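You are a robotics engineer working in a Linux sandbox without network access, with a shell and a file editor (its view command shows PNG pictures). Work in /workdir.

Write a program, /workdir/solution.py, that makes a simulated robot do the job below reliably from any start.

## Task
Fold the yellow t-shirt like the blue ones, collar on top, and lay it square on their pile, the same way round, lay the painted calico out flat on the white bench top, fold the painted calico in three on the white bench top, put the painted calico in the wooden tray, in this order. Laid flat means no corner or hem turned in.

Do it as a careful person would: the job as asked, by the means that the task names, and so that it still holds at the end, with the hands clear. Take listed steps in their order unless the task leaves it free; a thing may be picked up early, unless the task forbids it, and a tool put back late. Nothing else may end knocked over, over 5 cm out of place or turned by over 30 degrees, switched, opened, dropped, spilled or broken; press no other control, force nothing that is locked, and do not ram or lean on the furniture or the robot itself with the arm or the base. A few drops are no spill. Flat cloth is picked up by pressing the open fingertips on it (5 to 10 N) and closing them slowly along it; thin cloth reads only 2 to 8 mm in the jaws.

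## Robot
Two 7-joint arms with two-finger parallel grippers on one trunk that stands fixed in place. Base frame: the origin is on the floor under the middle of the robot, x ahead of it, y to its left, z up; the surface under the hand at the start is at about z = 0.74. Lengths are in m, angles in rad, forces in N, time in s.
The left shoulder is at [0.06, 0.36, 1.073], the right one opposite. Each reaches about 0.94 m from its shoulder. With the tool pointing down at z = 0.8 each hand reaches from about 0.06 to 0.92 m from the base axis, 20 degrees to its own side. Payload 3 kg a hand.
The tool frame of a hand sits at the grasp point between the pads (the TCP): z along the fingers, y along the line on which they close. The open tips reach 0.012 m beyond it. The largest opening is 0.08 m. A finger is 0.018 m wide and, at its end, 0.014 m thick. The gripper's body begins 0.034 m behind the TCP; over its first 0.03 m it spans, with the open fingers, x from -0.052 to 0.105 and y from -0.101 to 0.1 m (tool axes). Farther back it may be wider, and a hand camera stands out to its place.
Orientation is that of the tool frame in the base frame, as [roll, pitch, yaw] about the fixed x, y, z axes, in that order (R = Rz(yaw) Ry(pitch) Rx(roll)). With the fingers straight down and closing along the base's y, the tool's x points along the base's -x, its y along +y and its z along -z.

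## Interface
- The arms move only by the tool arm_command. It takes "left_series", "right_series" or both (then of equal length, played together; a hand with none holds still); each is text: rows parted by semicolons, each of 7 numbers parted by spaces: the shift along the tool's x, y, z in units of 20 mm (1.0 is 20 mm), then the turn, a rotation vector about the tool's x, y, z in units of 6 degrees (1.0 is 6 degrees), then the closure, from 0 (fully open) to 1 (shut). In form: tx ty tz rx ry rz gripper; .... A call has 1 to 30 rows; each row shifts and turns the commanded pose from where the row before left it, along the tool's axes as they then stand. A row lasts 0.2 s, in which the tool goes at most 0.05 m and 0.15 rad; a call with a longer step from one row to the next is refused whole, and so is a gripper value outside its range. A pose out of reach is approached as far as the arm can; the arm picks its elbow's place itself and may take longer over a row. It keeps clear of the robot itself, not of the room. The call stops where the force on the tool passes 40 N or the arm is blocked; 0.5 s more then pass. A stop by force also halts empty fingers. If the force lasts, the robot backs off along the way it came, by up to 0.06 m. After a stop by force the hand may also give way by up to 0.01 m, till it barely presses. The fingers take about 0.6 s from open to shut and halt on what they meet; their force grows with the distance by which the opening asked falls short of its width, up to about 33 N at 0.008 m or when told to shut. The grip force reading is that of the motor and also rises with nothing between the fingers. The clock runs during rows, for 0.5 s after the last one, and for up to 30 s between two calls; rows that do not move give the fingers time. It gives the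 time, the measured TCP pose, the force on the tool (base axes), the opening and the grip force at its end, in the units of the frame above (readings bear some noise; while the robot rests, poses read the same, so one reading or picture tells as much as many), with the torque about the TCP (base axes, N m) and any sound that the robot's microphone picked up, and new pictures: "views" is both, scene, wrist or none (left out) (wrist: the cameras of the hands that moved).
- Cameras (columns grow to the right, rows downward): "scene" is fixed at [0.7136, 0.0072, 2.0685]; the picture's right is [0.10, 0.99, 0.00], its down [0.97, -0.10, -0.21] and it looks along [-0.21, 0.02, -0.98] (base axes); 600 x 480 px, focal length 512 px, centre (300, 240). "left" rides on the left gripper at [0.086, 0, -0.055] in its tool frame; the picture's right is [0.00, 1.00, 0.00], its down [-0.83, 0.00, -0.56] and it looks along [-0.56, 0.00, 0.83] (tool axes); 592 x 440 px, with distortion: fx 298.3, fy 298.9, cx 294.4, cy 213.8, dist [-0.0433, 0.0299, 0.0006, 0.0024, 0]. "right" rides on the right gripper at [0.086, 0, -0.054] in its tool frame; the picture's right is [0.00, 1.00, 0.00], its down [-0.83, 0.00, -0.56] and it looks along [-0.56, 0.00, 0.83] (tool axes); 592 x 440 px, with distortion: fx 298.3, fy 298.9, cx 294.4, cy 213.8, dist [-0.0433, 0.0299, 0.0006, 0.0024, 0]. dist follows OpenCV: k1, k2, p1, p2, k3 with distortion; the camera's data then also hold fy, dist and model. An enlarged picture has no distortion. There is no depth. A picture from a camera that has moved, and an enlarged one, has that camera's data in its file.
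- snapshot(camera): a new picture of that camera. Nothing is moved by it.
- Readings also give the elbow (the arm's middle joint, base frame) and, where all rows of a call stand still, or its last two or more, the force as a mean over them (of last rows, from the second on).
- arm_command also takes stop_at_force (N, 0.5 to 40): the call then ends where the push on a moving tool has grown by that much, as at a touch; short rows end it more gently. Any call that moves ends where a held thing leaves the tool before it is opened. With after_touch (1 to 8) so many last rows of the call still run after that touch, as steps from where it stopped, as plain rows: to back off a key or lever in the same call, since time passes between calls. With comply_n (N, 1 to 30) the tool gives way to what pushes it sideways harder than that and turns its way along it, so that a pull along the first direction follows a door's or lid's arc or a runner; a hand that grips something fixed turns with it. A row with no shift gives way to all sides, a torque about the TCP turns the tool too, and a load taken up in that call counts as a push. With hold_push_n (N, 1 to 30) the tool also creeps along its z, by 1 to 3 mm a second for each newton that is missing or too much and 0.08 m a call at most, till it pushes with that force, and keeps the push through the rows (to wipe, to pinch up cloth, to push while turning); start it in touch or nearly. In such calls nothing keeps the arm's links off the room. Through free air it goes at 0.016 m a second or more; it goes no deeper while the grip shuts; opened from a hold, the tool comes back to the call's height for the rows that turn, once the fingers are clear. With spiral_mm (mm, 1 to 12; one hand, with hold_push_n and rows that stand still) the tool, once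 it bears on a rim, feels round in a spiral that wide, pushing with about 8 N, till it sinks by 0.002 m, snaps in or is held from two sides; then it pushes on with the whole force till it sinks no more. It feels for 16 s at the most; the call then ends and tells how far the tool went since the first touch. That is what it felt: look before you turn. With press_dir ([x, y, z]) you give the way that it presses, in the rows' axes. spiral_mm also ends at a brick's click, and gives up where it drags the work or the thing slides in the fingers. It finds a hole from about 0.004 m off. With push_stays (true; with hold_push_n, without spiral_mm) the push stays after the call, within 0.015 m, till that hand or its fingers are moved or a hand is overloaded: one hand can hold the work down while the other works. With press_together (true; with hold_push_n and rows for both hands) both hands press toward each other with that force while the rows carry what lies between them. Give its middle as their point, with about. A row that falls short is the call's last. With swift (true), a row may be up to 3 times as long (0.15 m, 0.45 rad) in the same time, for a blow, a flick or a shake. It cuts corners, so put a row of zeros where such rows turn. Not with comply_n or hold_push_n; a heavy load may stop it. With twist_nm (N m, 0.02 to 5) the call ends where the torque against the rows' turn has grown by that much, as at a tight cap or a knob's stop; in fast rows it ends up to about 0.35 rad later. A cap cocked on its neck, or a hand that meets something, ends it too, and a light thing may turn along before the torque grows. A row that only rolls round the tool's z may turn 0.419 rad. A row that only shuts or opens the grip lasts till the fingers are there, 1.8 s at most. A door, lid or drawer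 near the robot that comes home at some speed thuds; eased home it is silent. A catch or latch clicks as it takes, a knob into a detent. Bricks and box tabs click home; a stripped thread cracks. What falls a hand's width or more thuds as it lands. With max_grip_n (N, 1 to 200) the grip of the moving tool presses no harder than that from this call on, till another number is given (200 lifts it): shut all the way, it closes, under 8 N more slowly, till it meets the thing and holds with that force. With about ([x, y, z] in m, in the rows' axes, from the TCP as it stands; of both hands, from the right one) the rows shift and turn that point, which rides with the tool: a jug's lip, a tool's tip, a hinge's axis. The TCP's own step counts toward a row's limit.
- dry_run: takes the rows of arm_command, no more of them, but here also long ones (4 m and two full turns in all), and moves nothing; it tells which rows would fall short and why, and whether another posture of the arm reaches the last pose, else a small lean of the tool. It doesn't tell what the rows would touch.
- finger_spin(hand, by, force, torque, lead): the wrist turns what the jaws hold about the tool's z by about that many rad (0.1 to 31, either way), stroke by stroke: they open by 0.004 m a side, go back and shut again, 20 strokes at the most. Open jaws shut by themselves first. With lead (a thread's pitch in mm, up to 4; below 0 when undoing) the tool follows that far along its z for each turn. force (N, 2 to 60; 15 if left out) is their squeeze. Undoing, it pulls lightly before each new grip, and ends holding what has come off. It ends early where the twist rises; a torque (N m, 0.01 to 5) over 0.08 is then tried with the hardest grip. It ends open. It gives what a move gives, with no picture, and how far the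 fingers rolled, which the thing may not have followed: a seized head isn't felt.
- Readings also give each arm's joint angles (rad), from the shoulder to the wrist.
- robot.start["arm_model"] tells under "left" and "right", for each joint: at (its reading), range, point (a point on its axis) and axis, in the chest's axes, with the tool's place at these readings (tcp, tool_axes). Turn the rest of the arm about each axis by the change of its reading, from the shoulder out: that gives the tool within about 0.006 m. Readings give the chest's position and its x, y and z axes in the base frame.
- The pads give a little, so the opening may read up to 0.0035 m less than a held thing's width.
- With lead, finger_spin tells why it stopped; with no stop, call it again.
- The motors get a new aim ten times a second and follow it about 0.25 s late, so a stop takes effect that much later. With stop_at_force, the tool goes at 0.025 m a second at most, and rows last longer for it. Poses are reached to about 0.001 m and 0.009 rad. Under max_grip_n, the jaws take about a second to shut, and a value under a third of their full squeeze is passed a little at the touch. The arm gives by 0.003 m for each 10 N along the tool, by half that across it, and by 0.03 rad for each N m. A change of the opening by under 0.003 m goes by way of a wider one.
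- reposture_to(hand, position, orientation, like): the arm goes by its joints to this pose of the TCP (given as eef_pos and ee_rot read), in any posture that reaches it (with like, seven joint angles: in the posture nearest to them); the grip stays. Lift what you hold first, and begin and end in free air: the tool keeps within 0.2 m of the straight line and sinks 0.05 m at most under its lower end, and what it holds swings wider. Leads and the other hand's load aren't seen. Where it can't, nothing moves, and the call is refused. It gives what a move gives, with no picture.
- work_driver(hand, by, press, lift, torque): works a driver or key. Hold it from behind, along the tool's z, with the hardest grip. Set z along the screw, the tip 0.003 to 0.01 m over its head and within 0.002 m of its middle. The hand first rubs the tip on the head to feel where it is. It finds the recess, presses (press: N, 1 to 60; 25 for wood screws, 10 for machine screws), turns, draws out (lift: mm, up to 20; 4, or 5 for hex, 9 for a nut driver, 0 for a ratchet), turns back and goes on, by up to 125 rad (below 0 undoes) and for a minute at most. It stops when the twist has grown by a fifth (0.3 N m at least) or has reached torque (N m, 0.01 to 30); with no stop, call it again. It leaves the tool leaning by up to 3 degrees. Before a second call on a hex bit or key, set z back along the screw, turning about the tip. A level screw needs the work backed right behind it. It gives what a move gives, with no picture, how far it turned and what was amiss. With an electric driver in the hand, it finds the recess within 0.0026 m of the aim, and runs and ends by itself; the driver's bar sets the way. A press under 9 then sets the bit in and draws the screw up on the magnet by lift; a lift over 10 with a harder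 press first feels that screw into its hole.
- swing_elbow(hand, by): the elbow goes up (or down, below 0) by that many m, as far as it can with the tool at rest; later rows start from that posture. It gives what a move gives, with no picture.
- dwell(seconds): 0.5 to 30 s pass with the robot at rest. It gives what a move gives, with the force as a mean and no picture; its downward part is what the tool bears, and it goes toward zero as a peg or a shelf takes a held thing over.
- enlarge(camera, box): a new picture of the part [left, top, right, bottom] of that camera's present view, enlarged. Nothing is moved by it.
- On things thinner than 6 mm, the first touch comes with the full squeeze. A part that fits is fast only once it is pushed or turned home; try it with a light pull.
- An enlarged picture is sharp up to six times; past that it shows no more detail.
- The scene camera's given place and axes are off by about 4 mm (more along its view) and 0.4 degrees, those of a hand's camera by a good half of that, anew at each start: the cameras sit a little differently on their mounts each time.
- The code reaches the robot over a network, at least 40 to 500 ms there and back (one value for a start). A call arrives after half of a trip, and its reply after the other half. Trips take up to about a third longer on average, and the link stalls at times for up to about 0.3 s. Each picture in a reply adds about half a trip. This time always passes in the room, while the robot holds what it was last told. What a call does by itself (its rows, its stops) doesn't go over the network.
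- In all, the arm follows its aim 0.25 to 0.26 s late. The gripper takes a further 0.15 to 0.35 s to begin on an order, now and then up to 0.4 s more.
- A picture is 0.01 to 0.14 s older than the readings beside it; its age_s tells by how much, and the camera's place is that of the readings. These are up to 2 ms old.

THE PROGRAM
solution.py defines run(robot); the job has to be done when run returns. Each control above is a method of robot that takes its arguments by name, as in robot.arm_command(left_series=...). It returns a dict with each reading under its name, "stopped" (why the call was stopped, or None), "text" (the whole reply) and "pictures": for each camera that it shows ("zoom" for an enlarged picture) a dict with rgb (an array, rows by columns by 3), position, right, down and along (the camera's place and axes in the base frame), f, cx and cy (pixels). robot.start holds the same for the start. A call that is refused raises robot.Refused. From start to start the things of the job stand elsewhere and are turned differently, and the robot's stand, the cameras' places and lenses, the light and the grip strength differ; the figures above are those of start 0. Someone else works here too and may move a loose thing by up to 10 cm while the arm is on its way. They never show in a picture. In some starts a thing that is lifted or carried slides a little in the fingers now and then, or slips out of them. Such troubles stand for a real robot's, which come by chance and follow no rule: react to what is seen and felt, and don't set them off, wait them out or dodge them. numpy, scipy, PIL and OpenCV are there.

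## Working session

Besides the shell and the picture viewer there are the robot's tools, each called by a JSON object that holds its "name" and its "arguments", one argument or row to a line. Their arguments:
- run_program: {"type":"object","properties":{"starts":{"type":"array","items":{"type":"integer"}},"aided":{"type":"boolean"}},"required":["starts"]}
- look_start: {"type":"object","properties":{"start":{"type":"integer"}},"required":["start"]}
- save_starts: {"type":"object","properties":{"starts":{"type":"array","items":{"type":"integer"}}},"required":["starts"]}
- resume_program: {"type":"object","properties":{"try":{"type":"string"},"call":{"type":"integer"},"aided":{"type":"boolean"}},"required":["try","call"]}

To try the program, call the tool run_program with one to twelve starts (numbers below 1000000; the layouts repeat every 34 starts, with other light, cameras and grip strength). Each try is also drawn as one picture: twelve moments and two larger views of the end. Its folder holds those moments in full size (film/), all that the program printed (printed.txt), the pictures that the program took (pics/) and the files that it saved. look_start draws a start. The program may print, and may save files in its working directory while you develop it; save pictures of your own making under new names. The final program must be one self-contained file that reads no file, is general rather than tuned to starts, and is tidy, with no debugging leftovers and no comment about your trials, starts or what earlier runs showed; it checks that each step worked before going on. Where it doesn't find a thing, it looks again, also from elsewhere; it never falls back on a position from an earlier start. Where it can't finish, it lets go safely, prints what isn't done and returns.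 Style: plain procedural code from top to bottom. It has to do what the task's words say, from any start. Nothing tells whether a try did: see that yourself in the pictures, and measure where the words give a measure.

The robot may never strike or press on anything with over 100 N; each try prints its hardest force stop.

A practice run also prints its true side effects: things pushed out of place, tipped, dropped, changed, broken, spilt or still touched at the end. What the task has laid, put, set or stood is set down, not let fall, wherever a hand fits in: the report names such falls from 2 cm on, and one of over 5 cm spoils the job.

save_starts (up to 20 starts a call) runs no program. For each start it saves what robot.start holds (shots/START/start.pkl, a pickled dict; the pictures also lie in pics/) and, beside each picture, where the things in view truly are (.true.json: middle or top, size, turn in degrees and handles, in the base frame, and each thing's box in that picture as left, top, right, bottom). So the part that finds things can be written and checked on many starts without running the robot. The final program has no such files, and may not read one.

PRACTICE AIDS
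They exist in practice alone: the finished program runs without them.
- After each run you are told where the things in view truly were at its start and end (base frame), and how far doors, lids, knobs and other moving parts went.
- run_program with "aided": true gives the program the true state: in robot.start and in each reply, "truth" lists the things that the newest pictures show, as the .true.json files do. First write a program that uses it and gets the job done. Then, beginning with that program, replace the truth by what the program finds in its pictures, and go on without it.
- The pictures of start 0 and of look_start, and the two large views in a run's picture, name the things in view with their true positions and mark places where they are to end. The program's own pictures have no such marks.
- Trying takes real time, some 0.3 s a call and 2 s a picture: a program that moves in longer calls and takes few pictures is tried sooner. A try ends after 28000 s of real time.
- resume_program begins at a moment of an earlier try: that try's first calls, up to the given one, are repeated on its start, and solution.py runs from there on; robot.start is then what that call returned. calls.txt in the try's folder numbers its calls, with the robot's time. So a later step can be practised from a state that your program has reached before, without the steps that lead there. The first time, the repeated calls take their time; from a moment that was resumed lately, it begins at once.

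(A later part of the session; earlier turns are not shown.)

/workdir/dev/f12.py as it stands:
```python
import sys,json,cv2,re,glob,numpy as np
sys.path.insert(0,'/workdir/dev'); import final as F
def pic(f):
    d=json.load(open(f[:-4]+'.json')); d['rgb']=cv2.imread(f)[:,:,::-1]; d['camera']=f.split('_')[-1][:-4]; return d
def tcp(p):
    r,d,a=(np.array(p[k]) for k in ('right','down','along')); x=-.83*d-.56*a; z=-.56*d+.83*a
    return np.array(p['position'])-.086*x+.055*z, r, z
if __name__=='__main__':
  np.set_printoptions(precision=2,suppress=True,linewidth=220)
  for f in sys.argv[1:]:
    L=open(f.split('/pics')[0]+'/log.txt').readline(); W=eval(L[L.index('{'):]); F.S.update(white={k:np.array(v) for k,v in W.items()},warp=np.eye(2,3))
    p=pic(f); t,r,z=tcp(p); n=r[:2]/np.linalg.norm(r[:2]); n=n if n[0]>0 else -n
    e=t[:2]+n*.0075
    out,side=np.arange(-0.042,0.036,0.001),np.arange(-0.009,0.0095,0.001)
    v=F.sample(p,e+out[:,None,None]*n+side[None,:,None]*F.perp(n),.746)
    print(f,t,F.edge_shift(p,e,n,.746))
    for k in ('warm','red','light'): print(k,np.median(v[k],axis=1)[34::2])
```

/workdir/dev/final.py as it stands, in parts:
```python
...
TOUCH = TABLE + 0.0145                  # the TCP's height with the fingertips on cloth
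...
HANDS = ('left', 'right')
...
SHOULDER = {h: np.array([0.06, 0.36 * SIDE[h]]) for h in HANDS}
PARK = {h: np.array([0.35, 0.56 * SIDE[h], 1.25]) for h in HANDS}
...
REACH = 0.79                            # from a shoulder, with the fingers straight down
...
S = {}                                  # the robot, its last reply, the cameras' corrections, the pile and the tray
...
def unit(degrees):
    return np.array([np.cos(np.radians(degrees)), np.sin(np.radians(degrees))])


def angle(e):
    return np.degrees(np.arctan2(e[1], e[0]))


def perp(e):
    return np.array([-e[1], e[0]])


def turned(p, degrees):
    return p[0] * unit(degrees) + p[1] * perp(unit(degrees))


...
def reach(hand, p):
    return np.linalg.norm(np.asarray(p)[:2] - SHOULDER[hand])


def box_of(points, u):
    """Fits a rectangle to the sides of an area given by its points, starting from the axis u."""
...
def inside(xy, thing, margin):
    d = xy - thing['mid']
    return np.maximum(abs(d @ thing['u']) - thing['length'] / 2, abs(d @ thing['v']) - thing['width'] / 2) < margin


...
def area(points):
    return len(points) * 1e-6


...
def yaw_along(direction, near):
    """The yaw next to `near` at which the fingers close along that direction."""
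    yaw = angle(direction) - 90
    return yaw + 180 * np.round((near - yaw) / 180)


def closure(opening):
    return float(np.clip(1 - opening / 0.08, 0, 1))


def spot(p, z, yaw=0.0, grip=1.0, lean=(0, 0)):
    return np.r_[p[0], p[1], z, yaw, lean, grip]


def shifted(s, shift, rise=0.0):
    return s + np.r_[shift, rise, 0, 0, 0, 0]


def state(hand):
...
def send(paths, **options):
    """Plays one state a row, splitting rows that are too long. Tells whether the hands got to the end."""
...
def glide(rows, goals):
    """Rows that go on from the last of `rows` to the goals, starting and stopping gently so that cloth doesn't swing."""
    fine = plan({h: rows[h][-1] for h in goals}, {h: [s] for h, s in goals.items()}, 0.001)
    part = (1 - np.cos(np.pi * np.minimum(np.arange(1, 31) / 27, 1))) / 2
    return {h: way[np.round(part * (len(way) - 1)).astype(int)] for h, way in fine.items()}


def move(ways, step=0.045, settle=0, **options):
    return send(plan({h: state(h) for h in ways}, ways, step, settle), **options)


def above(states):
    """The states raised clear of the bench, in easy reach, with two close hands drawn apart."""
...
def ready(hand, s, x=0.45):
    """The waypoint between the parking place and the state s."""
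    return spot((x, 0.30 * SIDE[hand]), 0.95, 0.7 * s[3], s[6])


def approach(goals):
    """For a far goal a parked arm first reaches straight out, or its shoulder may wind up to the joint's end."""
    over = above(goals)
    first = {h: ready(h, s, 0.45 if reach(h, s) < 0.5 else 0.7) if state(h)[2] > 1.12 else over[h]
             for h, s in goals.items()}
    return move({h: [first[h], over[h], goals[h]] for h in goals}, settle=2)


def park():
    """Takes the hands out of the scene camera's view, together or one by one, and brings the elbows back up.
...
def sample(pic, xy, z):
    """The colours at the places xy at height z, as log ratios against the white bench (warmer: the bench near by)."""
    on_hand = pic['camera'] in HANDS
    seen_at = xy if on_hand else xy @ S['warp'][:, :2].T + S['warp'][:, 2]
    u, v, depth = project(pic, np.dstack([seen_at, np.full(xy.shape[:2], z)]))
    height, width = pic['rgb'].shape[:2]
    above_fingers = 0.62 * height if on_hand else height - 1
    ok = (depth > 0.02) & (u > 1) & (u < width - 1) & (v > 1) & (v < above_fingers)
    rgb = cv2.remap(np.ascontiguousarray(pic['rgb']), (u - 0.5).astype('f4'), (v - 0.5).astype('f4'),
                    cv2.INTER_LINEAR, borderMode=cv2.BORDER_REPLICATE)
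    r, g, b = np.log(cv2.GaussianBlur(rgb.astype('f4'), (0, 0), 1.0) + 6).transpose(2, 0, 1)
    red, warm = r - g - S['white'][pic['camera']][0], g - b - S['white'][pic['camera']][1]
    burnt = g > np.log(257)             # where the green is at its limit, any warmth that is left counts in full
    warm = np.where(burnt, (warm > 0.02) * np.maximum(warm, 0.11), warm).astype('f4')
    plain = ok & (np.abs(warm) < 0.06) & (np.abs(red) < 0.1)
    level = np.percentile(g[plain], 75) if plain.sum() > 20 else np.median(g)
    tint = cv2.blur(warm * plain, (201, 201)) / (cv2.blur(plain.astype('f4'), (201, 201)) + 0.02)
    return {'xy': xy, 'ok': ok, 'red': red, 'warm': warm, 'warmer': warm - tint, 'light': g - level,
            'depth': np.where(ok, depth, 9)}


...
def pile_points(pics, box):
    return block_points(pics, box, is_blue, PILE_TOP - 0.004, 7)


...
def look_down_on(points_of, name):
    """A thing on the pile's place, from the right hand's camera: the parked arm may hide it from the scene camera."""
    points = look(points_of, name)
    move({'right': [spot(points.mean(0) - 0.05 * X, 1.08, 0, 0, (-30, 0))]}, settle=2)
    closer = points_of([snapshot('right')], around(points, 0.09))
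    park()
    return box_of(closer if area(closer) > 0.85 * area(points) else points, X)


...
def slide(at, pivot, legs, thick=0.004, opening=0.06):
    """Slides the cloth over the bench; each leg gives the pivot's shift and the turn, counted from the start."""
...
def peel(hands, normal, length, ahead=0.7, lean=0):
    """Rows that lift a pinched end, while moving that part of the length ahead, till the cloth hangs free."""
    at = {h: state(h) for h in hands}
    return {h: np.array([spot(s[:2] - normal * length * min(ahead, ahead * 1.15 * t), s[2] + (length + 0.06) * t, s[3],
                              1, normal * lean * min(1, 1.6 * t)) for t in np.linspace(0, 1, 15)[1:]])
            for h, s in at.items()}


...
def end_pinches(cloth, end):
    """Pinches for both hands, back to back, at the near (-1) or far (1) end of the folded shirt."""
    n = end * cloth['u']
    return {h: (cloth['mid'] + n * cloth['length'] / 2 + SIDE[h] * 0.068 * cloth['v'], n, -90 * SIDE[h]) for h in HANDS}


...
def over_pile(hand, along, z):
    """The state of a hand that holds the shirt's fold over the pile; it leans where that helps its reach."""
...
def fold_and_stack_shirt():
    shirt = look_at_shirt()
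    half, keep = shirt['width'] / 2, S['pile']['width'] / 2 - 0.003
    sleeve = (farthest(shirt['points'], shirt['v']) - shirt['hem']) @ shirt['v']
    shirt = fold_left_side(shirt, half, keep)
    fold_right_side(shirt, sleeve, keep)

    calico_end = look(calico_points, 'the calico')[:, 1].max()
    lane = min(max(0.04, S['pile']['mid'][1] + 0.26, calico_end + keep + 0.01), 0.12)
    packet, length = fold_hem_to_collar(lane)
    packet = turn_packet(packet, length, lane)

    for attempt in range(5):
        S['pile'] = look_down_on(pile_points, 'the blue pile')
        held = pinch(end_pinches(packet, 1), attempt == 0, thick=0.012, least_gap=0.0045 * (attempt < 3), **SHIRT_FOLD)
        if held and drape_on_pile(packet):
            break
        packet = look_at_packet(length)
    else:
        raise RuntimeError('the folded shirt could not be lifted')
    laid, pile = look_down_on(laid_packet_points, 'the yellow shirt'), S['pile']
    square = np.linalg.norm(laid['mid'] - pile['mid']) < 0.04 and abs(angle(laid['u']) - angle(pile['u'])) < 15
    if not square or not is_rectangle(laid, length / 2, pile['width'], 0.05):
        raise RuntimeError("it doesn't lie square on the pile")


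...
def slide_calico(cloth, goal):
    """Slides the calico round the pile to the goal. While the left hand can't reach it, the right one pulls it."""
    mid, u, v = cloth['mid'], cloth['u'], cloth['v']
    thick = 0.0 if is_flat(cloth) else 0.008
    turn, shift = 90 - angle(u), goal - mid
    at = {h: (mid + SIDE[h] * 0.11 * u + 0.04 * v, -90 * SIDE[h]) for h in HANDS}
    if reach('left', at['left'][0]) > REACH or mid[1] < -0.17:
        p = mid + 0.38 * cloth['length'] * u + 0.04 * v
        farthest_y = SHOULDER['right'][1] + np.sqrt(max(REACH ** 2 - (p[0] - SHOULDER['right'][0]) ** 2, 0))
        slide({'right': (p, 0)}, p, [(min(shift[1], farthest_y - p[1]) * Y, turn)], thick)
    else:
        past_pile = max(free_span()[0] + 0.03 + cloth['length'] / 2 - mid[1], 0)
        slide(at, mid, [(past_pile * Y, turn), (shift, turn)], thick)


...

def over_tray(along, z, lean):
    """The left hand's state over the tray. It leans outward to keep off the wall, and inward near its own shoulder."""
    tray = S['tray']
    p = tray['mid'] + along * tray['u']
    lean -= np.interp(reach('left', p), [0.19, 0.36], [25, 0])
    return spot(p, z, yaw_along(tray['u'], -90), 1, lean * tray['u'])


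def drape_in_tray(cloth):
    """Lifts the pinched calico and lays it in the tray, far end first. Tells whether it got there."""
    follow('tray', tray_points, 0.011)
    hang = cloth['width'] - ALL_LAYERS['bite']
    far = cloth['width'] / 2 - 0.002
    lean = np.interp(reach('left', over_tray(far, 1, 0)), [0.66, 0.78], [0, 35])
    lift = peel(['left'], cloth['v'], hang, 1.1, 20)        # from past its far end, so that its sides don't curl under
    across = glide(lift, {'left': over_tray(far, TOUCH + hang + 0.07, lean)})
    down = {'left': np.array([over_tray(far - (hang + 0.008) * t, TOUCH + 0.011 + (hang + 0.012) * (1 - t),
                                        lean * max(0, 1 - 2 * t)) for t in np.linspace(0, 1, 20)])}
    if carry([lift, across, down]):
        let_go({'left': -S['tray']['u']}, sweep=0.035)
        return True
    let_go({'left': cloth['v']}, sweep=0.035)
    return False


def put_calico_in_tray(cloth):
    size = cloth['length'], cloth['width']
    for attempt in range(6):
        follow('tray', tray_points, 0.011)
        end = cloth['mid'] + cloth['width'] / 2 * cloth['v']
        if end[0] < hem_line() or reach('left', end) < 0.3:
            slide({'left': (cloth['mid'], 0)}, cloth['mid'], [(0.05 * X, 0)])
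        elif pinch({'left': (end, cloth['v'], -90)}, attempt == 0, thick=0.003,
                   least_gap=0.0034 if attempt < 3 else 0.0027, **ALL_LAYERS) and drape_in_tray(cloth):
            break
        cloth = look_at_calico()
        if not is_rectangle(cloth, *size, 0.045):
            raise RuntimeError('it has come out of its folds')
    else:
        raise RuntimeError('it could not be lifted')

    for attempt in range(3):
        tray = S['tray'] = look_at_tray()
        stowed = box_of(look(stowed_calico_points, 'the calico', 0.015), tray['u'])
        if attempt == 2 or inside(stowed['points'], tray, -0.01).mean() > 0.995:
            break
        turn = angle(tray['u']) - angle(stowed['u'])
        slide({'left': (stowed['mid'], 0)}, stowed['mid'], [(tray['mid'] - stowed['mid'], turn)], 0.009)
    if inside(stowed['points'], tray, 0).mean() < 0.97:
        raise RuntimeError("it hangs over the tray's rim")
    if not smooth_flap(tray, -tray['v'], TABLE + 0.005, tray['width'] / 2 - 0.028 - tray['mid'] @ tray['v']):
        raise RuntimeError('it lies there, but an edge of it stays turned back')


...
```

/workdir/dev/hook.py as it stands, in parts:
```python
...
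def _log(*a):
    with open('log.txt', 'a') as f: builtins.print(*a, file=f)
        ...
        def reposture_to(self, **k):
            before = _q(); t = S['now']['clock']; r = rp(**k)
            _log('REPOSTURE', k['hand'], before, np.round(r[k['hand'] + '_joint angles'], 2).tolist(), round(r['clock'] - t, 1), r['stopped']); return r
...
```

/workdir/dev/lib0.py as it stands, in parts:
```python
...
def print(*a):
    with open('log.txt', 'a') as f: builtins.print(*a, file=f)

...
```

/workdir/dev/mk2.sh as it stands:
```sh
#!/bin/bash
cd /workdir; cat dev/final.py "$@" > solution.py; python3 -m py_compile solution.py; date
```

View /tmp/a.png

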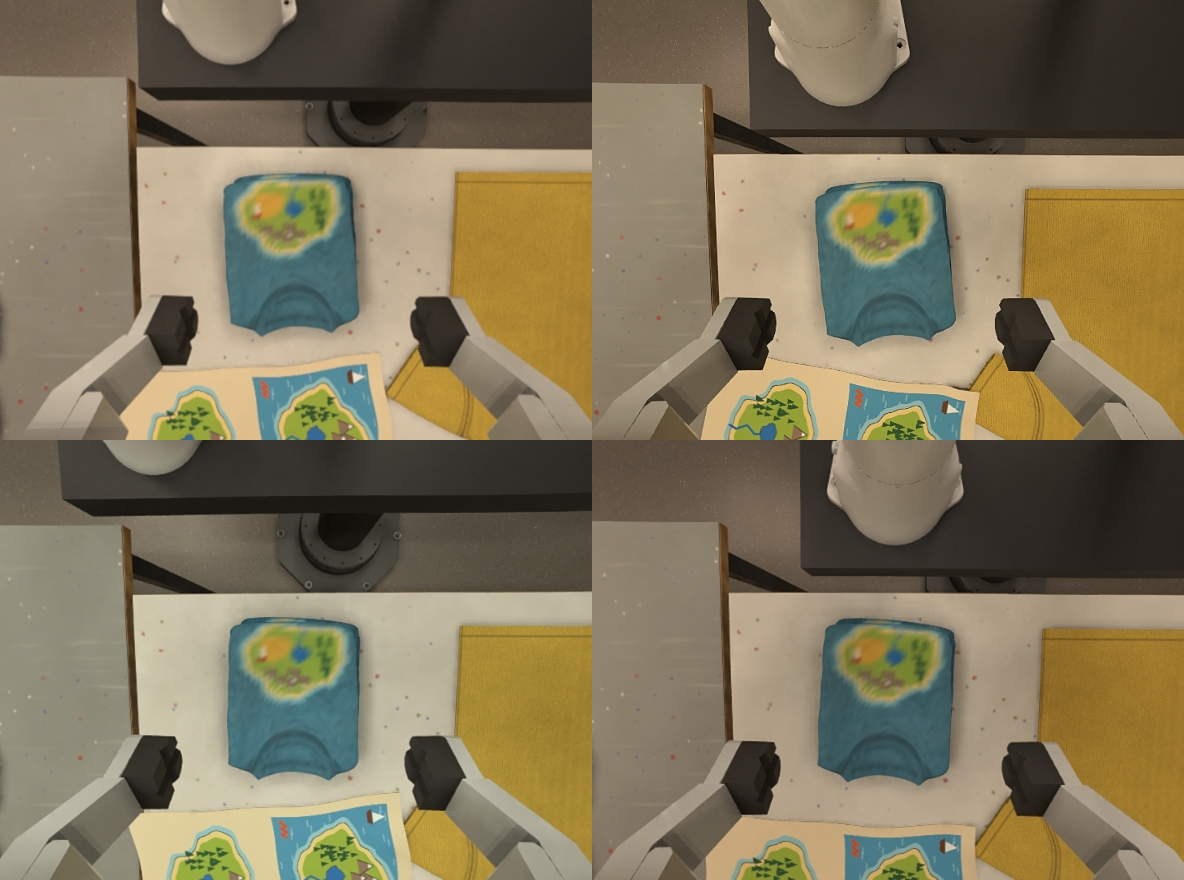

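```bash
cd /workdir && python3 - <<'EOF'
s=open('dev/final.py').read()
s=s.replace("spot(points.mean(0) - 0.05 * X, 1.08, 0, 0, (-30, 0))","spot(points.mean(0) + 0.035 * X, 1.08, 0, 0, (-18, 0))")
old=s[s.index("        p = mid + 0.38 * cloth['length'] * u"):s.index("    else:\n        past_pile")]
new='''        grip = 0.38 * cloth['length'] * u + 0.04 * v
        clear_of_pile = S['pile']['points'][:, 0].max() + 0.05 + cloth['width'] / 2
        x, y = np.array([np.clip(clear_of_pile, goal[0], max(mid[0], goal[0])), goal[1]]) + turned(grip, turn)
        y = min(y, SHOULDER['right'][1] + np.sqrt(max(REACH ** 2 - (x - SHOULDER['right'][0]) ** 2, 0)))
        slide({'right': (mid + grip, 0)}, mid + grip, [(np.array([x, y]) - mid - grip, turn)], thick)
'''
s=s.replace(old,new)
old=s[s.index("def over_tray"):s.index("def drape_in_tray")]
new='''def over_tray(along, z, lean):
    """The left hand's state over the tray. It leans outward to keep off the wall, and inward near its own shoulder.

    Its line runs a little to the left, since the top flap's free edge would curl against the right wall.
    """
    u = turned(S['tray']['u'], 3)
    p = S['tray']['mid'] + along * u + 0.005 * perp(u)
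    lean -= np.interp(reach('left', p), [0.19, 0.36], [25, 0])
    return spot(p, z, yaw_along(u, -90), 1, lean * u)


'''
s=s.replace(old,new)
s=s.replace("""        if attempt == 2 or inside(stowed['points'], tray, -0.01).mean() > 0.995:""","""        if attempt == 2 or inside(stowed['points'], tray, -0.018).mean() > 0.995:""")
open('dev/final.py','w').write(s)
EOF
sed -i 's/0.62 \* height/0.8 * height/' dev/final.py; cat > dev/f17.py <<'EOF'
import sys; sys.path.insert(0,'/workdir/dev')
from f12 import *
T={5138:(.404,-.272,4),5118:(.357,-.261,2),5157:(.355,-.3,5),5191:(.355,-.3,5),5183:(.455,-.213,1),5159:(.448,-.338,0),5145:(.449,-.383,0),2040:(.354,-.372,-3),2047:(.451,-.166,-1),2063:(.355,-.3,5),2071:(.45,-.356,1),2046:(.353,-.278,-2)}
for s,t in T.items():
    L=[l for l in open(f'runs/042_start{s}/log.txt') if l.startswith('warp')][0]; W=eval(L[L.index('{'):]); F.S.update(white={k:np.array(v) for k,v in W.items()},warp=np.eye(2,3))
    p=pic(sorted(glob.glob(f'runs/042_start{s}/pics/*_right.png'))[2])
    b=F.box_of(F.pile_points([p],(t[0]-.2,t[0]+.2,t[1]-.2,t[1]+.2)),F.X)
    print(s,np.round((b['mid']-t[:2])*1000),round(F.angle(b['u'])-t[2],1),round(b['length'],3),round(b['width'],3),F.area(b['points']))
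EOF
python3 dev/f17.py; sed -i 's/0.8 \* height/0.62 * height/' dev/final.py; grep -n "0.62 \* height" dev/final.py
```

```text
5138 [-5.  4.] -1.6 0.212 0.173 0.035872
5118 [-6. -2.] -1.2 0.214 0.174 0.036375
5157 [-7. -0.] -0.5 0.216 0.175 0.036834
5191 [-3.  0.] -0.5 0.216 0.176 0.036972
5183 [-7.  3.] -0.4 0.215 0.174 0.036499
5159 [-6. -2.] -0.9 0.214 0.174 0.036427999999999995
5145 [-7.  3.] -0.5 0.217 0.175 0.037169
2040 [-4.  2.] 0.1 0.216 0.176 0.03698
2047 [-6.  2.] -0.5 0.216 0.176 0.036961999999999995
2063 [-9.  0.] -0.1 0.215 0.176 0.036794
2071 [-6.  3.] -0.5 0.212 0.173 0.035848
2046 [-8.  1.] 0.3 0.216 0.175 0.036891
299:    above_fingers = 0.62 * height if on_hand else height - 1
```

```bash
cd /workdir && sed -i "s|S\['pile'\]\['width'\] / 2 - 0.003|S['pile']['width'] / 2 - 0.0015|" dev/final.py && cat > dev/x9.py <<'EOF'

def run(robot):
    S.update(robot=robot, now=robot.start, grip={h: closure(robot.start[h + '_finger_gap']) for h in HANDS})
    rng = np.random.default_rng(int(robot.start['left_eef_pos'][0] * 1e5))
    park()
    q3 = lambda: ' '.join(h[0] + str(np.round(S['now'][h + '_joint angles'][:3], 1).tolist()).replace(' ', '') for h in HANDS)
    for case in range(3):
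        px, py, a = rng.choice([0.352, 0.402, 0.452]), rng.uniform(-0.38, -0.24) if case == 0 else rng.uniform(-0.24, -0.16), rng.uniform(-4, 5)
        lane = min(0.12, max(0.04, py + 0.26) + rng.choice([0, 0, 0.03]))
        pa, e = rng.uniform(-3, 3), rng.uniform(-0.28, 0.1, 2)
        S['pile'] = {'mid': np.array([px, py]), 'u': unit(a), 'v': perp(unit(a))}
        for variant, x in (('A', 0.48), ('B', 0.60)):
            for h, d in zip(HANDS, e):
                S['now'] = robot.reposture_to(hand=h, position=PARK[h].tolist(), orientation=[np.pi, 0, np.pi], like=[-0.6 - 1.4 * d, -0.62, d, 2.2, 0.6 * d, 1.57, -0.6 - 0.6 * d])
            packet = {'mid': np.array([x, lane]), 'u': unit(pa), 'v': perp(unit(pa)), 'length': 0.222}
            goals = {h: spot(p - n * 0.0075, TOUCH + 0.015, yaw_along(n, yaw), 0.5, -8 * n) for h, (p, n, yaw) in end_pinches(packet, 1).items()}
            text = [q3()]
            approach({h: shifted(s, (0, 0), 0.047) for h, s in goals.items()})
            move({h: [s] for h, s in goals.items()}, step=0.02); text.append(q3())
            far, near = 0.139, -0.071
            lift = peel(HANDS, packet['u'], 0.21)
            across = glide(lift, {h: over_pile(h, far, 1.02) for h in HANDS})
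            down = {h: np.array([over_pile(h, far + (near - far) * t, 0.815 + 0.185 * (1 - t ** 1.25)) for t in np.linspace(0, 1, 18)]) for h in HANDS}
            for leg in (lift, across, down):
                t0 = S['now']['clock']; ok = send(leg); text.append(q3() + f" {S['now']['clock'] - t0:.1f}" + ('' if ok else ' STOP'))
                if not ok: break
            _log('T', variant, f'{px:.2f} {py:.2f} {lane:.2f}', ' | '.join(text))
            over = above({h: state(h) for h in HANDS})
            move({h: [over[h], ready(h, over[h])] for h in HANDS})
EOF
bash dev/mk2.sh dev/hook.py dev/x9.py
```

```text
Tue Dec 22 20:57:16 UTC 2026
```

{"name": "run_program", "arguments": {
  "starts": [5183,2047,5184,5116,2069,2056,15,30]
}}

```text
start 5183: the program ran to its end; ended at 191 s after 51 calls; force stops 0; side effects: none; picture: runs/043_start5183/film.png
truly, at the start (base frame, m): yellow t-shirt middle [0.578, 0.17, 0.742]; painted calico middle [0.762, -0.272, 0.741]; white bench top top [0.647, 0.15, 0.74], turned -90.0 degrees; calico tray top [0.691, 0.604, 0.745], turned -1.0 degrees; folded blue t-shirt middle [0.455, -0.213, 0.771], turned -89.0 degrees; folded blue t-shirt middle [0.453, -0.21, 0.75], turned -91.0 degrees; wooden tray middle [0.691, 0.604, 0.752], turned -1.0 degrees
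truly, at the end (base frame, m): yellow t-shirt middle [0.578, 0.17, 0.742]; painted calico middle [0.762, -0.272, 0.741]; white bench top top [0.647, 0.15, 0.74], turned -90.0 degrees; calico tray top [0.691, 0.604, 0.745], turned -1.0 degrees; folded blue t-shirt middle [0.455, -0.213, 0.771], turned -89.0 degrees; folded blue t-shirt middle [0.453, -0.21, 0.75], turned -91.0 degrees; wooden tray middle [0.691, 0.604, 0.752], turned -1.0 degrees

start 2047: the program ran to its end; ended at 195 s after 49 calls; force stops 0; side effects: none; picture: runs/043_start2047/film.png
truly, at the start (base frame, m): yellow t-shirt middle [0.578, 0.24, 0.742]; painted calico middle [0.752, -0.198, 0.741]; white bench top top [0.647, 0.2, 0.74], turned -90.0 degrees; calico tray top [0.517, 0.625, 0.745], turned 0.0 degrees; folded blue t-shirt middle [0.451, -0.166, 0.771], turned -91.0 degrees; wooden tray middle [0.517, 0.625, 0.752], turned 0.0 degrees
truly, at the end (base frame, m): yellow t-shirt middle [0.578, 0.24, 0.742]; painted calico middle [0.752, -0.198, 0.741]; white bench top top [0.647, 0.2, 0.74], turned -90.0 degrees; calico tray top [0.517, 0.625, 0.745], turned 0.0 degrees; folded blue t-shirt middle [0.451, -0.166, 0.771], turned -91.0 degrees; folded blue t-shirt middle [0.45, -0.165, 0.75], turned -94.0 degrees; wooden tray middle [0.517, 0.625, 0.752], turned 0.0 degrees

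start 5184: the program ran to its end; ended at 204 s after 51 calls; force stops 0; side effects: none; picture: runs/043_start5184/film.png
truly, at the start (base frame, m): yellow t-shirt middle [0.578, 0.22, 0.742]; painted calico middle [0.744, -0.213, 0.741]; white bench top top [0.647, 0.2, 0.74], turned -90.0 degrees; calico tray top [0.511, 0.655, 0.745], turned 172.0 degrees; folded blue t-shirt middle [0.451, -0.187, 0.771], turned -88.0 degrees
truly, at the end (base frame, m): yellow t-shirt middle [0.578, 0.22, 0.742]; painted calico middle [0.744, -0.213, 0.741]; white bench top top [0.647, 0.2, 0.74], turned -90.0 degrees; calico tray top [0.511, 0.655, 0.745], turned 172.0 degrees; folded blue t-shirt middle [0.451, -0.187, 0.771], turned -88.0 degrees; folded blue t-shirt middle [0.45, -0.183, 0.75], turned -90.0 degrees; wooden tray middle [0.511, 0.655, 0.752], turned 172.0 degrees

start 5116: the program ran to its end; ended at 202 s after 49 calls; force stops 0; side effects: none; picture: runs/043_start5116/film.png
truly, at the start (base frame, m): yellow t-shirt middle [0.578, 0.22, 0.742]; painted calico middle [0.744, -0.213, 0.741]; white bench top top [0.647, 0.2, 0.74], turned -90.0 degrees; calico tray top [0.511, 0.655, 0.745], turned 171.0 degrees; folded blue t-shirt middle [0.451, -0.187, 0.771], turned -88.0 degrees; folded blue t-shirt middle [0.45, -0.183, 0.75], turned -90.0 degrees
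truly, at the end (base frame, m): yellow t-shirt middle [0.578, 0.22, 0.742]; painted calico middle [0.744, -0.213, 0.741]; white bench top top [0.647, 0.2, 0.74], turned -90.0 degrees; calico tray top [0.511, 0.655, 0.745], turned 171.0 degrees; folded blue t-shirt middle [0.451, -0.187, 0.771], turned -88.0 degrees; folded blue t-shirt middle [0.45, -0.183, 0.75], turned -90.0 degrees; wooden tray middle [0.511, 0.655, 0.752], turned 171.0 degrees

start 2069: the program crashed; ended at 34 s after 12 calls; force stops 0; side effects: none; picture: runs/043_start2069/film.png
truly, at the start (base frame, m): yellow t-shirt middle [0.552, 0.193, 0.742]; painted calico middle [0.742, -0.236, 0.741]; white bench top top [0.647, 0.15, 0.74], turned -90.0 degrees; calico tray top [0.517, 0.575, 0.745], turned 0.0 degrees; folded blue t-shirt middle [0.452, -0.219, 0.771], turned -87.0 degrees; folded blue t-shirt middle [0.452, -0.214, 0.75], turned -89.0 degrees; wooden tray middle [0.517, 0.575, 0.752], turned 0.0 degrees
truly, at the end (base frame, m): yellow t-shirt middle [0.552, 0.193, 0.742]; painted calico middle [0.742, -0.236, 0.741]; white bench top top [0.647, 0.15, 0.74], turned -90.0 degrees; calico tray top [0.517, 0.575, 0.745], turned 0.0 degrees; folded blue t-shirt middle [0.452, -0.219, 0.771], turned -87.0 degrees; folded blue t-shirt middle [0.452, -0.214, 0.75], turned -89.0 degrees; wooden tray middle [0.517, 0.575, 0.752], turned 0.0 degrees
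Traceback (most recent call last):
  File "solution.py", line 1113, in run
    S['now'] = robot.reposture_to(hand=h, position=PARK[h].tolist(), orientation=[np.pi, 0, np.pi], like=[-0.6 - 1.4 * d, -0.62, d, 2.2, 0.6 * d, 1.57, -0.6 - 0.6 * d])
               ~~~~~~~~~~~~~~~~~~^^^^^^^^^^^^^^^^^^^^^^^^^^^^^^^^^^^^^^^^^^^^^^^^^^^^^^^^^^^^^^^^^^^^^^^^^^^^^^^^^^^^^^^^^^^^^^^^^^^^^^^^^^^^^^^^^^^^^^^^^^^^^^^^^^^^^^^
Refused: it found no way there; nothing moved

start 2056: the program ran to its end; ended at 197 s after 50 calls; force stops 0; side effects: none; picture: runs/043_start2056/film.png
truly, at the start (base frame, m): yellow t-shirt middle [0.578, 0.22, 0.742]; painted calico middle [0.744, -0.213, 0.741]; white bench top top [0.647, 0.2, 0.74], turned -90.0 degrees; calico tray top [0.511, 0.655, 0.745], turned 171.0 degrees; folded blue t-shirt middle [0.451, -0.187, 0.771], turned -88.0 degrees; folded blue t-shirt middle [0.45, -0.183, 0.75], turned -90.0 degrees; wooden tray middle [0.511, 0.655, 0.752], turned 171.0 degrees
truly, at the end (base frame, m): yellow t-shirt middle [0.578, 0.22, 0.742]; painted calico middle [0.744, -0.213, 0.741]; white bench top top [0.647, 0.2, 0.74], turned -90.0 degrees; calico tray top [0.511, 0.655, 0.745], turned 171.0 degrees; folded blue t-shirt middle [0.451, -0.187, 0.771], turned -88.0 degrees; folded blue t-shirt middle [0.45, -0.183, 0.75], turned -90.0 degrees; wooden tray middle [0.511, 0.655, 0.752], turned 171.0 degrees; middle beach layer middle [0.562, -0.645, 0.746], turned 0.0 degrees

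start 15: the program ran to its end; ended at 198 s after 51 calls; force stops 0; side effects: none; picture: runs/043_start15/film.png
truly, at the start (base frame, m): yellow t-shirt middle [0.578, 0.17, 0.742]; painted calico middle [0.762, -0.272, 0.741]; white bench top top [0.647, 0.15, 0.74], turned -90.0 degrees; calico tray top [0.691, 0.604, 0.745], turned -1.0 degrees; folded blue t-shirt middle [0.455, -0.213, 0.771], turned -89.0 degrees; folded blue t-shirt middle [0.453, -0.21, 0.75], turned -91.0 degrees
truly, at the end (base frame, m): yellow t-shirt middle [0.578, 0.17, 0.742]; painted calico middle [0.762, -0.272, 0.741]; white bench top top [0.647, 0.15, 0.74], turned -90.0 degrees; calico tray top [0.691, 0.604, 0.745], turned -1.0 degrees; folded blue t-shirt middle [0.455, -0.213, 0.771], turned -89.0 degrees; folded blue t-shirt middle [0.453, -0.21, 0.75], turned -91.0 degrees; wooden tray middle [0.691, 0.604, 0.752], turned -1.0 degrees

start 30: the program ran to its end; ended at 207 s after 51 calls; force stops 0; side effects: none; picture: runs/043_start30/film.png
truly, at the start (base frame, m): yellow t-shirt middle [0.621, 0.186, 0.742]; painted calico middle [0.773, -0.247, 0.741]; white bench top top [0.647, 0.15, 0.74], turned -90.0 degrees; calico tray top [0.517, 0.575, 0.745], turned 0.0 degrees; folded blue t-shirt middle [0.455, -0.213, 0.771], turned -89.0 degrees; folded blue t-shirt middle [0.453, -0.21, 0.75], turned -91.0 degrees
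truly, at the end (base frame, m): yellow t-shirt middle [0.621, 0.186, 0.742]; painted calico middle [0.773, -0.247, 0.741]; white bench top top [0.647, 0.15, 0.74], turned -90.0 degrees; calico tray top [0.517, 0.575, 0.745], turned 0.0 degrees; folded blue t-shirt middle [0.455, -0.213, 0.771], turned -89.0 degrees; folded blue t-shirt middle [0.453, -0.21, 0.75], turned -91.0 degrees; wooden tray middle [0.517, 0.575, 0.752], turned 0.0 degrees
```

```bash
cd /workdir; cat runs/043_start*/log.txt | grep '^T' | sort -s -k2,2 | sed -E 's/^(T . [^ ]+ [^ ]+ [^ ]+) [^|]+\|/\1/' | cut -c1-220; cat runs/043_start*/log.txt | grep '^!' | cut -c1-170; cat runs/043_start2069/log.txt runs/043_start2069/q.txt | cut -c1-220; cat runs/043_start2069/calls.txt
```

```text
T A 0.45 -0.33 0.07 l[-0.1,0.7,0.4] r[0.4,0.8,0.2] | l[-1.5,0.6,2.1] r[0.4,-0.0,0.4] 4.2 | l[0.3,0.9,0.8] r[0.0,0.0,-0.1] 6.8 | l[0.5,0.9,0.6] r[-0.0,0.0,-0.1] 4.3
T A 0.45 -0.18 0.08 l[0.1,0.6,0.2] r[0.2,0.9,0.4] | l[0.4,-0.3,0.1] r[0.1,-0.0,0.6] 4.0 | l[0.5,0.5,0.2] r[-0.1,0.0,0.3] 6.8 | l[0.7,0.5,0.2] r[-0.0,0.1,0.4] 4.3
T A 0.35 -0.23 0.04 l[0.1,0.7,0.3] r[0.3,0.7,0.3] | l[-1.5,0.5,2.1] r[0.3,-0.1,0.4] 4.7 | l[-0.0,0.6,1.0] r[0.1,-0.3,0.1] 7.0 | l[0.3,0.6,0.8] r[0.2,-0.1,0.1] 4.4
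T A 0.40 -0.26 0.07 l[0.1,0.6,0.3] r[0.3,0.8,0.3] | l[-1.6,0.5,2.2] r[0.3,-0.0,0.5] 4.2 | l[0.1,0.7,0.9] r[0.0,-0.1,0.1] 6.8 | l[0.4,0.7,0.7] r[0.1,-0.0,0.1] 4.3
T A 0.40 -0.21 0.05 l[-0.1,0.7,0.5] r[0.3,0.8,0.2] | l[-1.4,0.6,2.1] r[0.4,-0.1,0.3] 4.4 | l[-0.0,0.7,1.0] r[0.2,-0.1,0.0] 6.7 | l[0.2,0.6,0.7] r[0.3,-0.0,0.1] 4.3
T A 0.35 -0.23 0.04 l[0.1,0.7,0.3] r[0.2,0.8,0.4] | l[0.4,-0.2,0.1] r[0.2,-0.1,0.5] 3.8 | l[2.9,-1.0,-1.6] r[0.0,-0.3,0.2] 7.4 STOP
T A 0.35 -0.35 0.07 l[0.1,0.7,0.3] r[0.3,0.8,0.3] | l[-1.6,0.5,2.2] r[0.3,-0.1,0.5] 4.4 | l[0.3,0.8,0.9] r[-0.0,-0.3,-0.1] 7.1 | l[0.6,0.8,0.6] r[-0.1,-0.1,-0.1] 4.4
T A 0.35 -0.17 0.12 l[-0.1,0.6,0.4] r[0.3,0.9,0.3] | l[0.2,-0.4,0.3] r[0.3,0.1,0.5] 4.3 | l[0.5,0.2,0.3] r[0.1,-0.2,0.2] 7.2 | l[0.8,0.4,0.3] r[0.3,-0.1,0.2] 4.4
T A 0.40 -0.21 0.05 l[0.0,0.7,0.4] r[0.3,0.8,0.3] | l[0.4,-0.3,0.2] r[0.3,-0.1,0.5] 4.3 | l[0.7,0.4,0.1] r[0.0,-0.1,0.1] 6.9 | l[0.9,0.5,0.2] r[0.1,-0.0,0.2] 4.5
T A 0.45 -0.25 0.04 l[-0.0,0.7,0.5] r[0.4,0.7,0.1] | l[-1.4,0.5,2.1] r[0.5,-0.1,0.2] 4.2 | l[0.1,0.8,1.0] r[0.2,0.0,-0.1] 6.6 | l[0.2,0.8,0.7] r[0.2,0.0,-0.1] 4.2
T A 0.35 -0.34 0.04 l[0.0,0.7,0.4] r[0.3,0.8,0.2] | l[-1.5,0.5,2.1] r[0.4,-0.1,0.3] 4.4 | l[0.3,0.8,0.9] r[0.1,-0.3,-0.1] 7.2 | l[0.5,0.8,0.7] r[0.0,-0.1,-0.2] 4.4
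T A 0.35 -0.16 0.10 l[-0.0,0.6,0.4] r[0.3,0.8,0.3] | l[-1.6,0.6,2.2] r[0.3,0.0,0.5] 4.3 | l[-0.3,0.5,1.2] r[0.1,-0.2,0.2] 7.3 | l[0.2,0.5,0.8] r[0.3,-0.1,0.2] 4.4
T A 0.45 -0.16 0.10 l[-0.1,0.7,0.5] r[0.3,0.9,0.4] | l[0.2,-0.3,0.2] r[0.2,0.0,0.6] 4.3 | l[2.8,-1.1,-1.7] r[-0.1,0.1,0.3] 9.3 | l[2.8,-1.1,-1.9] r[-0.0,0.1,0.4] 4.4
T A 0.45 -0.38 0.07 l[0.0,0.7,0.3] r[0.3,0.8,0.3] | l[0.3,-0.3,0.2] r[0.3,-0.0,0.5] 4.3 | l[0.7,1.0,0.3] r[-0.1,0.0,-0.0] 6.8 | l[0.8,0.8,0.3] r[-0.2,0.0,-0.1] 4.5
T A 0.45 -0.21 0.05 l[0.0,0.7,0.4] r[0.2,0.8,0.4] | l[0.5,-0.3,0.1] r[0.1,-0.1,0.6] 4.5 | l[2.9,-1.2,-1.6] r[-0.1,0.0,0.3] 7.4 STOP
T A 0.35 -0.24 0.07 l[-0.1,0.7,0.5] r[0.4,0.8,0.2] | l[-1.5,0.6,2.1] r[0.4,-0.0,0.4] 4.3 | l[0.0,0.6,1.0] r[0.2,-0.3,-0.0] 6.9 | l[0.4,0.6,0.7] r[0.2,-0.1,-0.0] 4.5
T A 0.35 -0.33 0.04 l[0.2,0.7,0.2] r[0.1,0.8,0.4] | l[-1.4,0.5,2.1] r[0.1,-0.1,0.6] 4.2 | l[0.3,0.8,0.9] r[-0.2,-0.3,0.1] 6.6 | l[0.6,0.8,0.6] r[-0.2,-0.1,0.1] 4.2
T A 0.45 -0.22 0.04 l[0.1,0.7,0.3] r[0.2,0.8,0.3] | l[-1.5,0.5,2.1] r[0.2,-0.1,0.5] 4.2 | l[0.0,0.7,0.9] r[-0.0,0.0,0.2] 7.4 | l[0.2,0.7,0.7] r[0.0,0.1,0.2] 4.2
T A 0.45 -0.18 0.08 l[-0.0,0.7,0.4] r[0.4,0.8,0.2] | l[-1.6,0.6,2.2] r[0.4,-0.0,0.3] 4.0 | l[-0.1,0.7,0.9] r[0.2,0.0,0.1] 6.5 | l[0.2,0.6,0.7] r[0.2,0.1,0.1] 4.2
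T A 0.45 -0.31 0.07 l[0.0,0.7,0.3] r[0.3,0.8,0.3] | l[-1.6,0.5,2.2] r[0.3,-0.1,0.5] 4.5 | l[0.3,0.9,0.9] r[-0.1,0.0,0.0] 6.9 | l[0.4,0.8,0.6] r[-0.1,0.0,0.0] 4.4
T A 0.40 -0.19 0.07 l[-0.0,0.7,0.4] r[0.3,0.8,0.3] | l[-1.5,0.6,2.1] r[0.4,-0.0,0.4] 4.4 | l[-0.1,0.6,1.0] r[0.2,-0.1,0.1] 6.8 | l[0.3,0.6,0.7] r[0.3,0.0,0.1] 4.4
T A 0.35 -0.17 0.12 l[-0.1,0.6,0.4] r[0.4,0.9,0.3] | l[-1.7,0.6,2.2] r[0.5,0.1,0.4] 4.5 | l[-0.1,0.5,1.1] r[0.2,-0.2,0.0] 7.1 | l[0.2,0.5,0.7] r[0.4,-0.1,0.1] 4.4
T B 0.45 -0.33 0.07 l[-0.3,1.1,0.8] r[0.4,1.1,0.2] | l[-1.0,0.3,1.5] r[0.3,0.2,0.3] 3.8 | l[0.3,1.0,0.9] r[-0.0,0.0,-0.0] 6.7 | l[0.4,0.9,0.7] r[-0.1,0.0,-0.0] 4.4
T B 0.45 -0.18 0.08 l[-0.2,1.0,0.6] r[0.3,1.2,0.4] | l[-1.2,0.2,1.6] r[0.1,0.3,0.6] 4.1 | l[-0.1,0.7,1.0] r[-0.2,0.0,0.4] 6.7 | l[0.1,0.7,0.8] r[-0.1,0.1,0.5] 4.4
T B 0.35 -0.23 0.04 l[-0.2,1.1,0.7] r[0.3,1.0,0.3] | l[-0.8,0.2,1.3] r[0.2,0.2,0.4] 3.8 | l[0.0,0.6,1.0] r[0.0,-0.3,0.1] 6.7 | l[0.3,0.6,0.7] r[0.1,-0.1,0.1] 4.4
T B 0.40 -0.26 0.07 l[-0.2,1.0,0.7] r[0.3,1.1,0.3] | l[-1.0,0.2,1.5] r[0.2,0.2,0.4] 3.8 | l[0.1,0.8,1.0] r[-0.1,-0.1,0.1] 6.7 | l[0.3,0.8,0.7] r[-0.0,-0.0,0.1] 4.4
T B 0.40 -0.21 0.05 l[-0.2,1.1,0.8] r[0.3,1.1,0.2] | l[-1.0,0.3,1.5] r[0.3,0.2,0.3] 3.8 | l[-0.1,0.7,1.1] r[0.1,-0.1,0.1] 6.7 | l[0.2,0.7,0.8] r[0.2,-0.0,0.1] 4.3
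T B 0.35 -0.23 0.04 l[-0.1,1.1,0.7] r[0.2,1.0,0.3] | l[-0.7,0.2,1.2] r[0.2,0.2,0.5] 3.8 | l[0.0,0.6,1.0] r[-0.1,-0.3,0.2] 6.8 | l[0.4,0.6,0.7] r[0.0,-0.1,0.3] 4.3
T B 0.35 -0.35 0.07 l[-0.2,1.1,0.7] r[0.3,1.1,0.3] | l[-0.9,0.1,1.4] r[0.2,0.2,0.4] 3.9 | l[0.3,0.8,0.9] r[-0.1,-0.3,-0.0] 6.8 | l[0.6,0.8,0.6] r[-0.2,-0.1,-0.1] 4.4
T B 0.35 -0.17 0.12 l[-0.3,1.0,0.7] r[0.4,1.2,0.3] | l[-1.3,0.2,1.7] r[0.3,0.3,0.4] 3.8 | l[-0.2,0.5,1.1] r[0.1,-0.2,0.2] 6.8 | l[0.3,0.5,0.7] r[0.2,-0.1,0.3] 4.5
T B 0.40 -0.21 0.05 l[-0.2,1.1,0.7] r[0.3,1.1,0.3] | l[-0.9,0.2,1.3] r[0.2,0.2,0.4] 3.9 | l[-0.1,0.6,1.0] r[-0.0,-0.1,0.2] 6.8 | l[0.2,0.6,0.7] r[0.1,-0.0,0.2] 4.5
T B 0.35 -0.34 0.04 l[-0.2,1.1,0.8] r[0.3,1.1,0.2] | l[-0.9,0.3,1.4] r[0.3,0.2,0.3] 3.7 | l[0.2,0.8,1.0] r[0.0,-0.3,-0.1] 6.8 | l[0.5,0.8,0.7] r[-0.0,-0.1,-0.1] 4.5
T B 0.35 -0.16 0.10 l[-0.3,1.0,0.7] r[0.4,1.2,0.3] | l[-1.2,0.3,1.6] r[0.3,0.3,0.4] 4.2 | l[-0.3,0.4,1.2] r[0.1,-0.2,0.2] 6.8 | l[0.2,0.5,0.8] r[0.3,-0.0,0.2] 4.5
T B 0.45 -0.16 0.10 l[-0.3,1.0,0.7] r[0.3,1.2,0.4] | l[-1.2,0.2,1.6] r[0.2,0.3,0.5] 4.3 | l[-0.1,0.7,1.0] r[-0.1,0.1,0.4] 6.8 | l[0.1,0.6,0.8] r[-0.1,0.1,0.4] 4.5
T B 0.45 -0.38 0.07 l[-0.2,1.0,0.6] r[0.3,1.1,0.3] | l[-1.1,0.1,1.5] r[0.2,0.2,0.4] 4.2 | l[0.5,1.1,0.9] r[-0.2,0.0,0.1] 6.9 | l[0.5,1.0,0.7] r[-0.2,0.0,-0.0] 4.4
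T B 0.45 -0.21 0.05 l[-0.1,1.0,0.6] r[0.2,1.1,0.4] | l[-0.5,0.1,1.0] r[0.1,0.2,0.6] 3.9 | l[0.1,0.7,0.9] r[-0.2,0.0,0.4] 7.7 | l[0.3,0.6,0.6] r[-0.1,0.1,0.4] 4.6
T B 0.35 -0.24 0.07 l[-0.3,1.1,0.8] r[0.4,1.1,0.2] | l[-1.0,0.4,1.6] r[0.4,0.2,0.3] 3.9 | l[-0.0,0.6,1.1] r[0.1,-0.3,0.0] 6.9 | l[0.3,0.7,0.8] r[0.2,-0.1,0.0] 4.4
T B 0.35 -0.33 0.04 l[-0.1,1.0,0.6] r[0.2,1.1,0.4] | l[-0.6,0.1,1.1] r[0.0,0.2,0.6] 3.4 | l[0.3,0.7,0.9] r[-0.3,-0.3,0.2] 6.6 | l[0.6,0.8,0.6] r[-0.3,-0.1,0.2] 4.1
T B 0.45 -0.22 0.04 l[-0.1,1.1,0.7] r[0.3,1.1,0.3] | l[-0.8,0.3,1.4] r[0.1,0.2,0.5] 4.0 | l[-0.0,0.8,1.0] r[-0.1,0.0,0.3] 6.6 | l[0.2,0.7,0.7] r[-0.1,0.1,0.3] 4.1
T B 0.45 -0.18 0.08 l[-0.3,1.1,0.8] r[0.4,1.1,0.2] | l[-1.1,0.4,1.6] r[0.4,0.3,0.3] 3.5 | l[-0.1,0.7,1.1] r[0.1,0.1,0.1] 6.6 | l[0.0,0.7,0.8] r[0.1,0.1,0.2] 4.2
T B 0.45 -0.31 0.07 l[-0.2,1.1,0.7] r[0.3,1.1,0.3] | l[-1.0,0.3,1.5] r[0.2,0.2,0.4] 4.1 | l[0.2,0.9,0.9] r[-0.1,0.0,0.1] 6.8 | l[0.3,0.9,0.7] r[-0.1,0.0,0.1] 4.4
T B 0.40 -0.19 0.07 l[-0.2,1.1,0.8] r[0.4,1.1,0.2] | l[-1.0,0.3,1.5] r[0.4,0.2,0.3] 3.8 | l[-0.1,0.6,1.1] r[0.1,-0.1,0.1] 6.9 | l[0.2,0.6,0.8] r[0.2,0.0,0.1] 4.3
T B 0.35 -0.17 0.12 l[-0.4,1.1,0.8] r[0.4,1.2,0.2] | l[-1.3,0.4,1.7] r[0.4,0.3,0.3] 3.8 | l[-0.2,0.6,1.2] r[0.2,-0.2,0.1] 6.8 | l[0.2,0.6,0.8] r[0.4,-0.1,0.1] 4.4
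!REACH left  (row 22: joint 1 at its end (1 is at the shoulder); short by 0.01 m and 0.0 rad)
!SEND None t160 l(0.490,-0.132,1.0238 g0.1/17) r(0.484,-0.276,1.0209 g0.4/16)
!REACH left  (row 23: joint 1 at its end (1 is at the shoulder); short by 0.007 m and 0.0 rad)
!SEND None t95 l(0.578,-0.110,1.0215 g0.0/30) r(0.584,-0.255,1.0222 g0.1/29)
!SEND stopped in row 22 (right hand): the arm was blocked; the commanded pose is now the measure t78 l(0.583,0.108,0.8145 g40.2/0) r(0.582,-0.025,0.8165 g40.0/0)
T A 0.45 -0.25 0.04 l[-0.6,-0.6,0.0] r[-0.2,-0.7,-0.2] | l[-0.0,0.7,0.5] r[0.4,0.7,0.1] | l[-1.4,0.5,2.1] r[0.5,-0.1,0.2] 4.2 | l[0.1,0.8,1.0] r[0.2,0.0,-0.1] 6.6 | l[0.2,0.8,0.7] r[0.2,0.0,-0.1] 4.2
t4  l[-0.15,-0.67,-0.31,2.2,-0.19,1.59,-0.4] r[-0.02,-0.72,-0.39,2.21,-0.25,1.6,-0.33]
t15 l(0.584,0.112,0.8170 g40.1/0) r(0.586,-0.028,0.8157 g39.9/0) l[-0.08,0.61,0.52,1.99,-0.34,0.77,-0.89] r[0.39,0.65,0.18,1.82,-0.05,0.81,-1.03]
t16 l(0.580,0.111,0.7686 g40.1/0) r(0.587,-0.022,0.7698 g39.9/0) l[-0.03,0.71,0.46,1.97,-0.39,0.69,-0.86] r[0.42,0.74,0.14,1.79,-0.05,0.74,-1.02]
t20 l(0.431,0.106,1.0374 g0.0/22) r(0.439,-0.026,1.0421 g0.0/22) l[-1.4,0.54,2.08,2.42,-0.54,1.07,-0.52] r[0.5,-0.1,0.22,2.26,0.04,0.98,-0.9]
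t27 l(0.587,-0.173,1.0209 g0.0/22) r(0.593,-0.312,1.0188 g0.0/22) l[0.06,0.81,0.96,1.43,-0.52,0.99,-0.52] r[0.2,0.02,-0.11,2.19,0.0,0.93,-1.52]
t31 l(0.378,-0.184,0.8161 g0.0/23) r(0.382,-0.320,0.8153 g0.0/23) l[0.25,0.78,0.73,2.02,-0.81,0.37,-0.02] r[0.22,0.04,-0.09,2.86,0.04,0.4,-1.52]
t34 l(0.454,0.303,0.9463 g0.0/23) r(0.453,-0.298,0.9516 g0.0/23) l[-1.84,0.6,1.93,2.65,-0.75,0.88,-0.38] r[0.16,-0.26,-0.01,2.7,0.01,0.7,-0.98]
1 3.9 s arm_command
2 5.4 s reposture_to
3 7.1 s reposture_to
4 8.0 s reposture_to
5 9.3 s reposture_to
6 14.7 s arm_command
7 15.8 s arm_command
8 20.0 s arm_command
9 26.6 s arm_command
10 30.8 s arm_command
11 33.9 s arm_command
```

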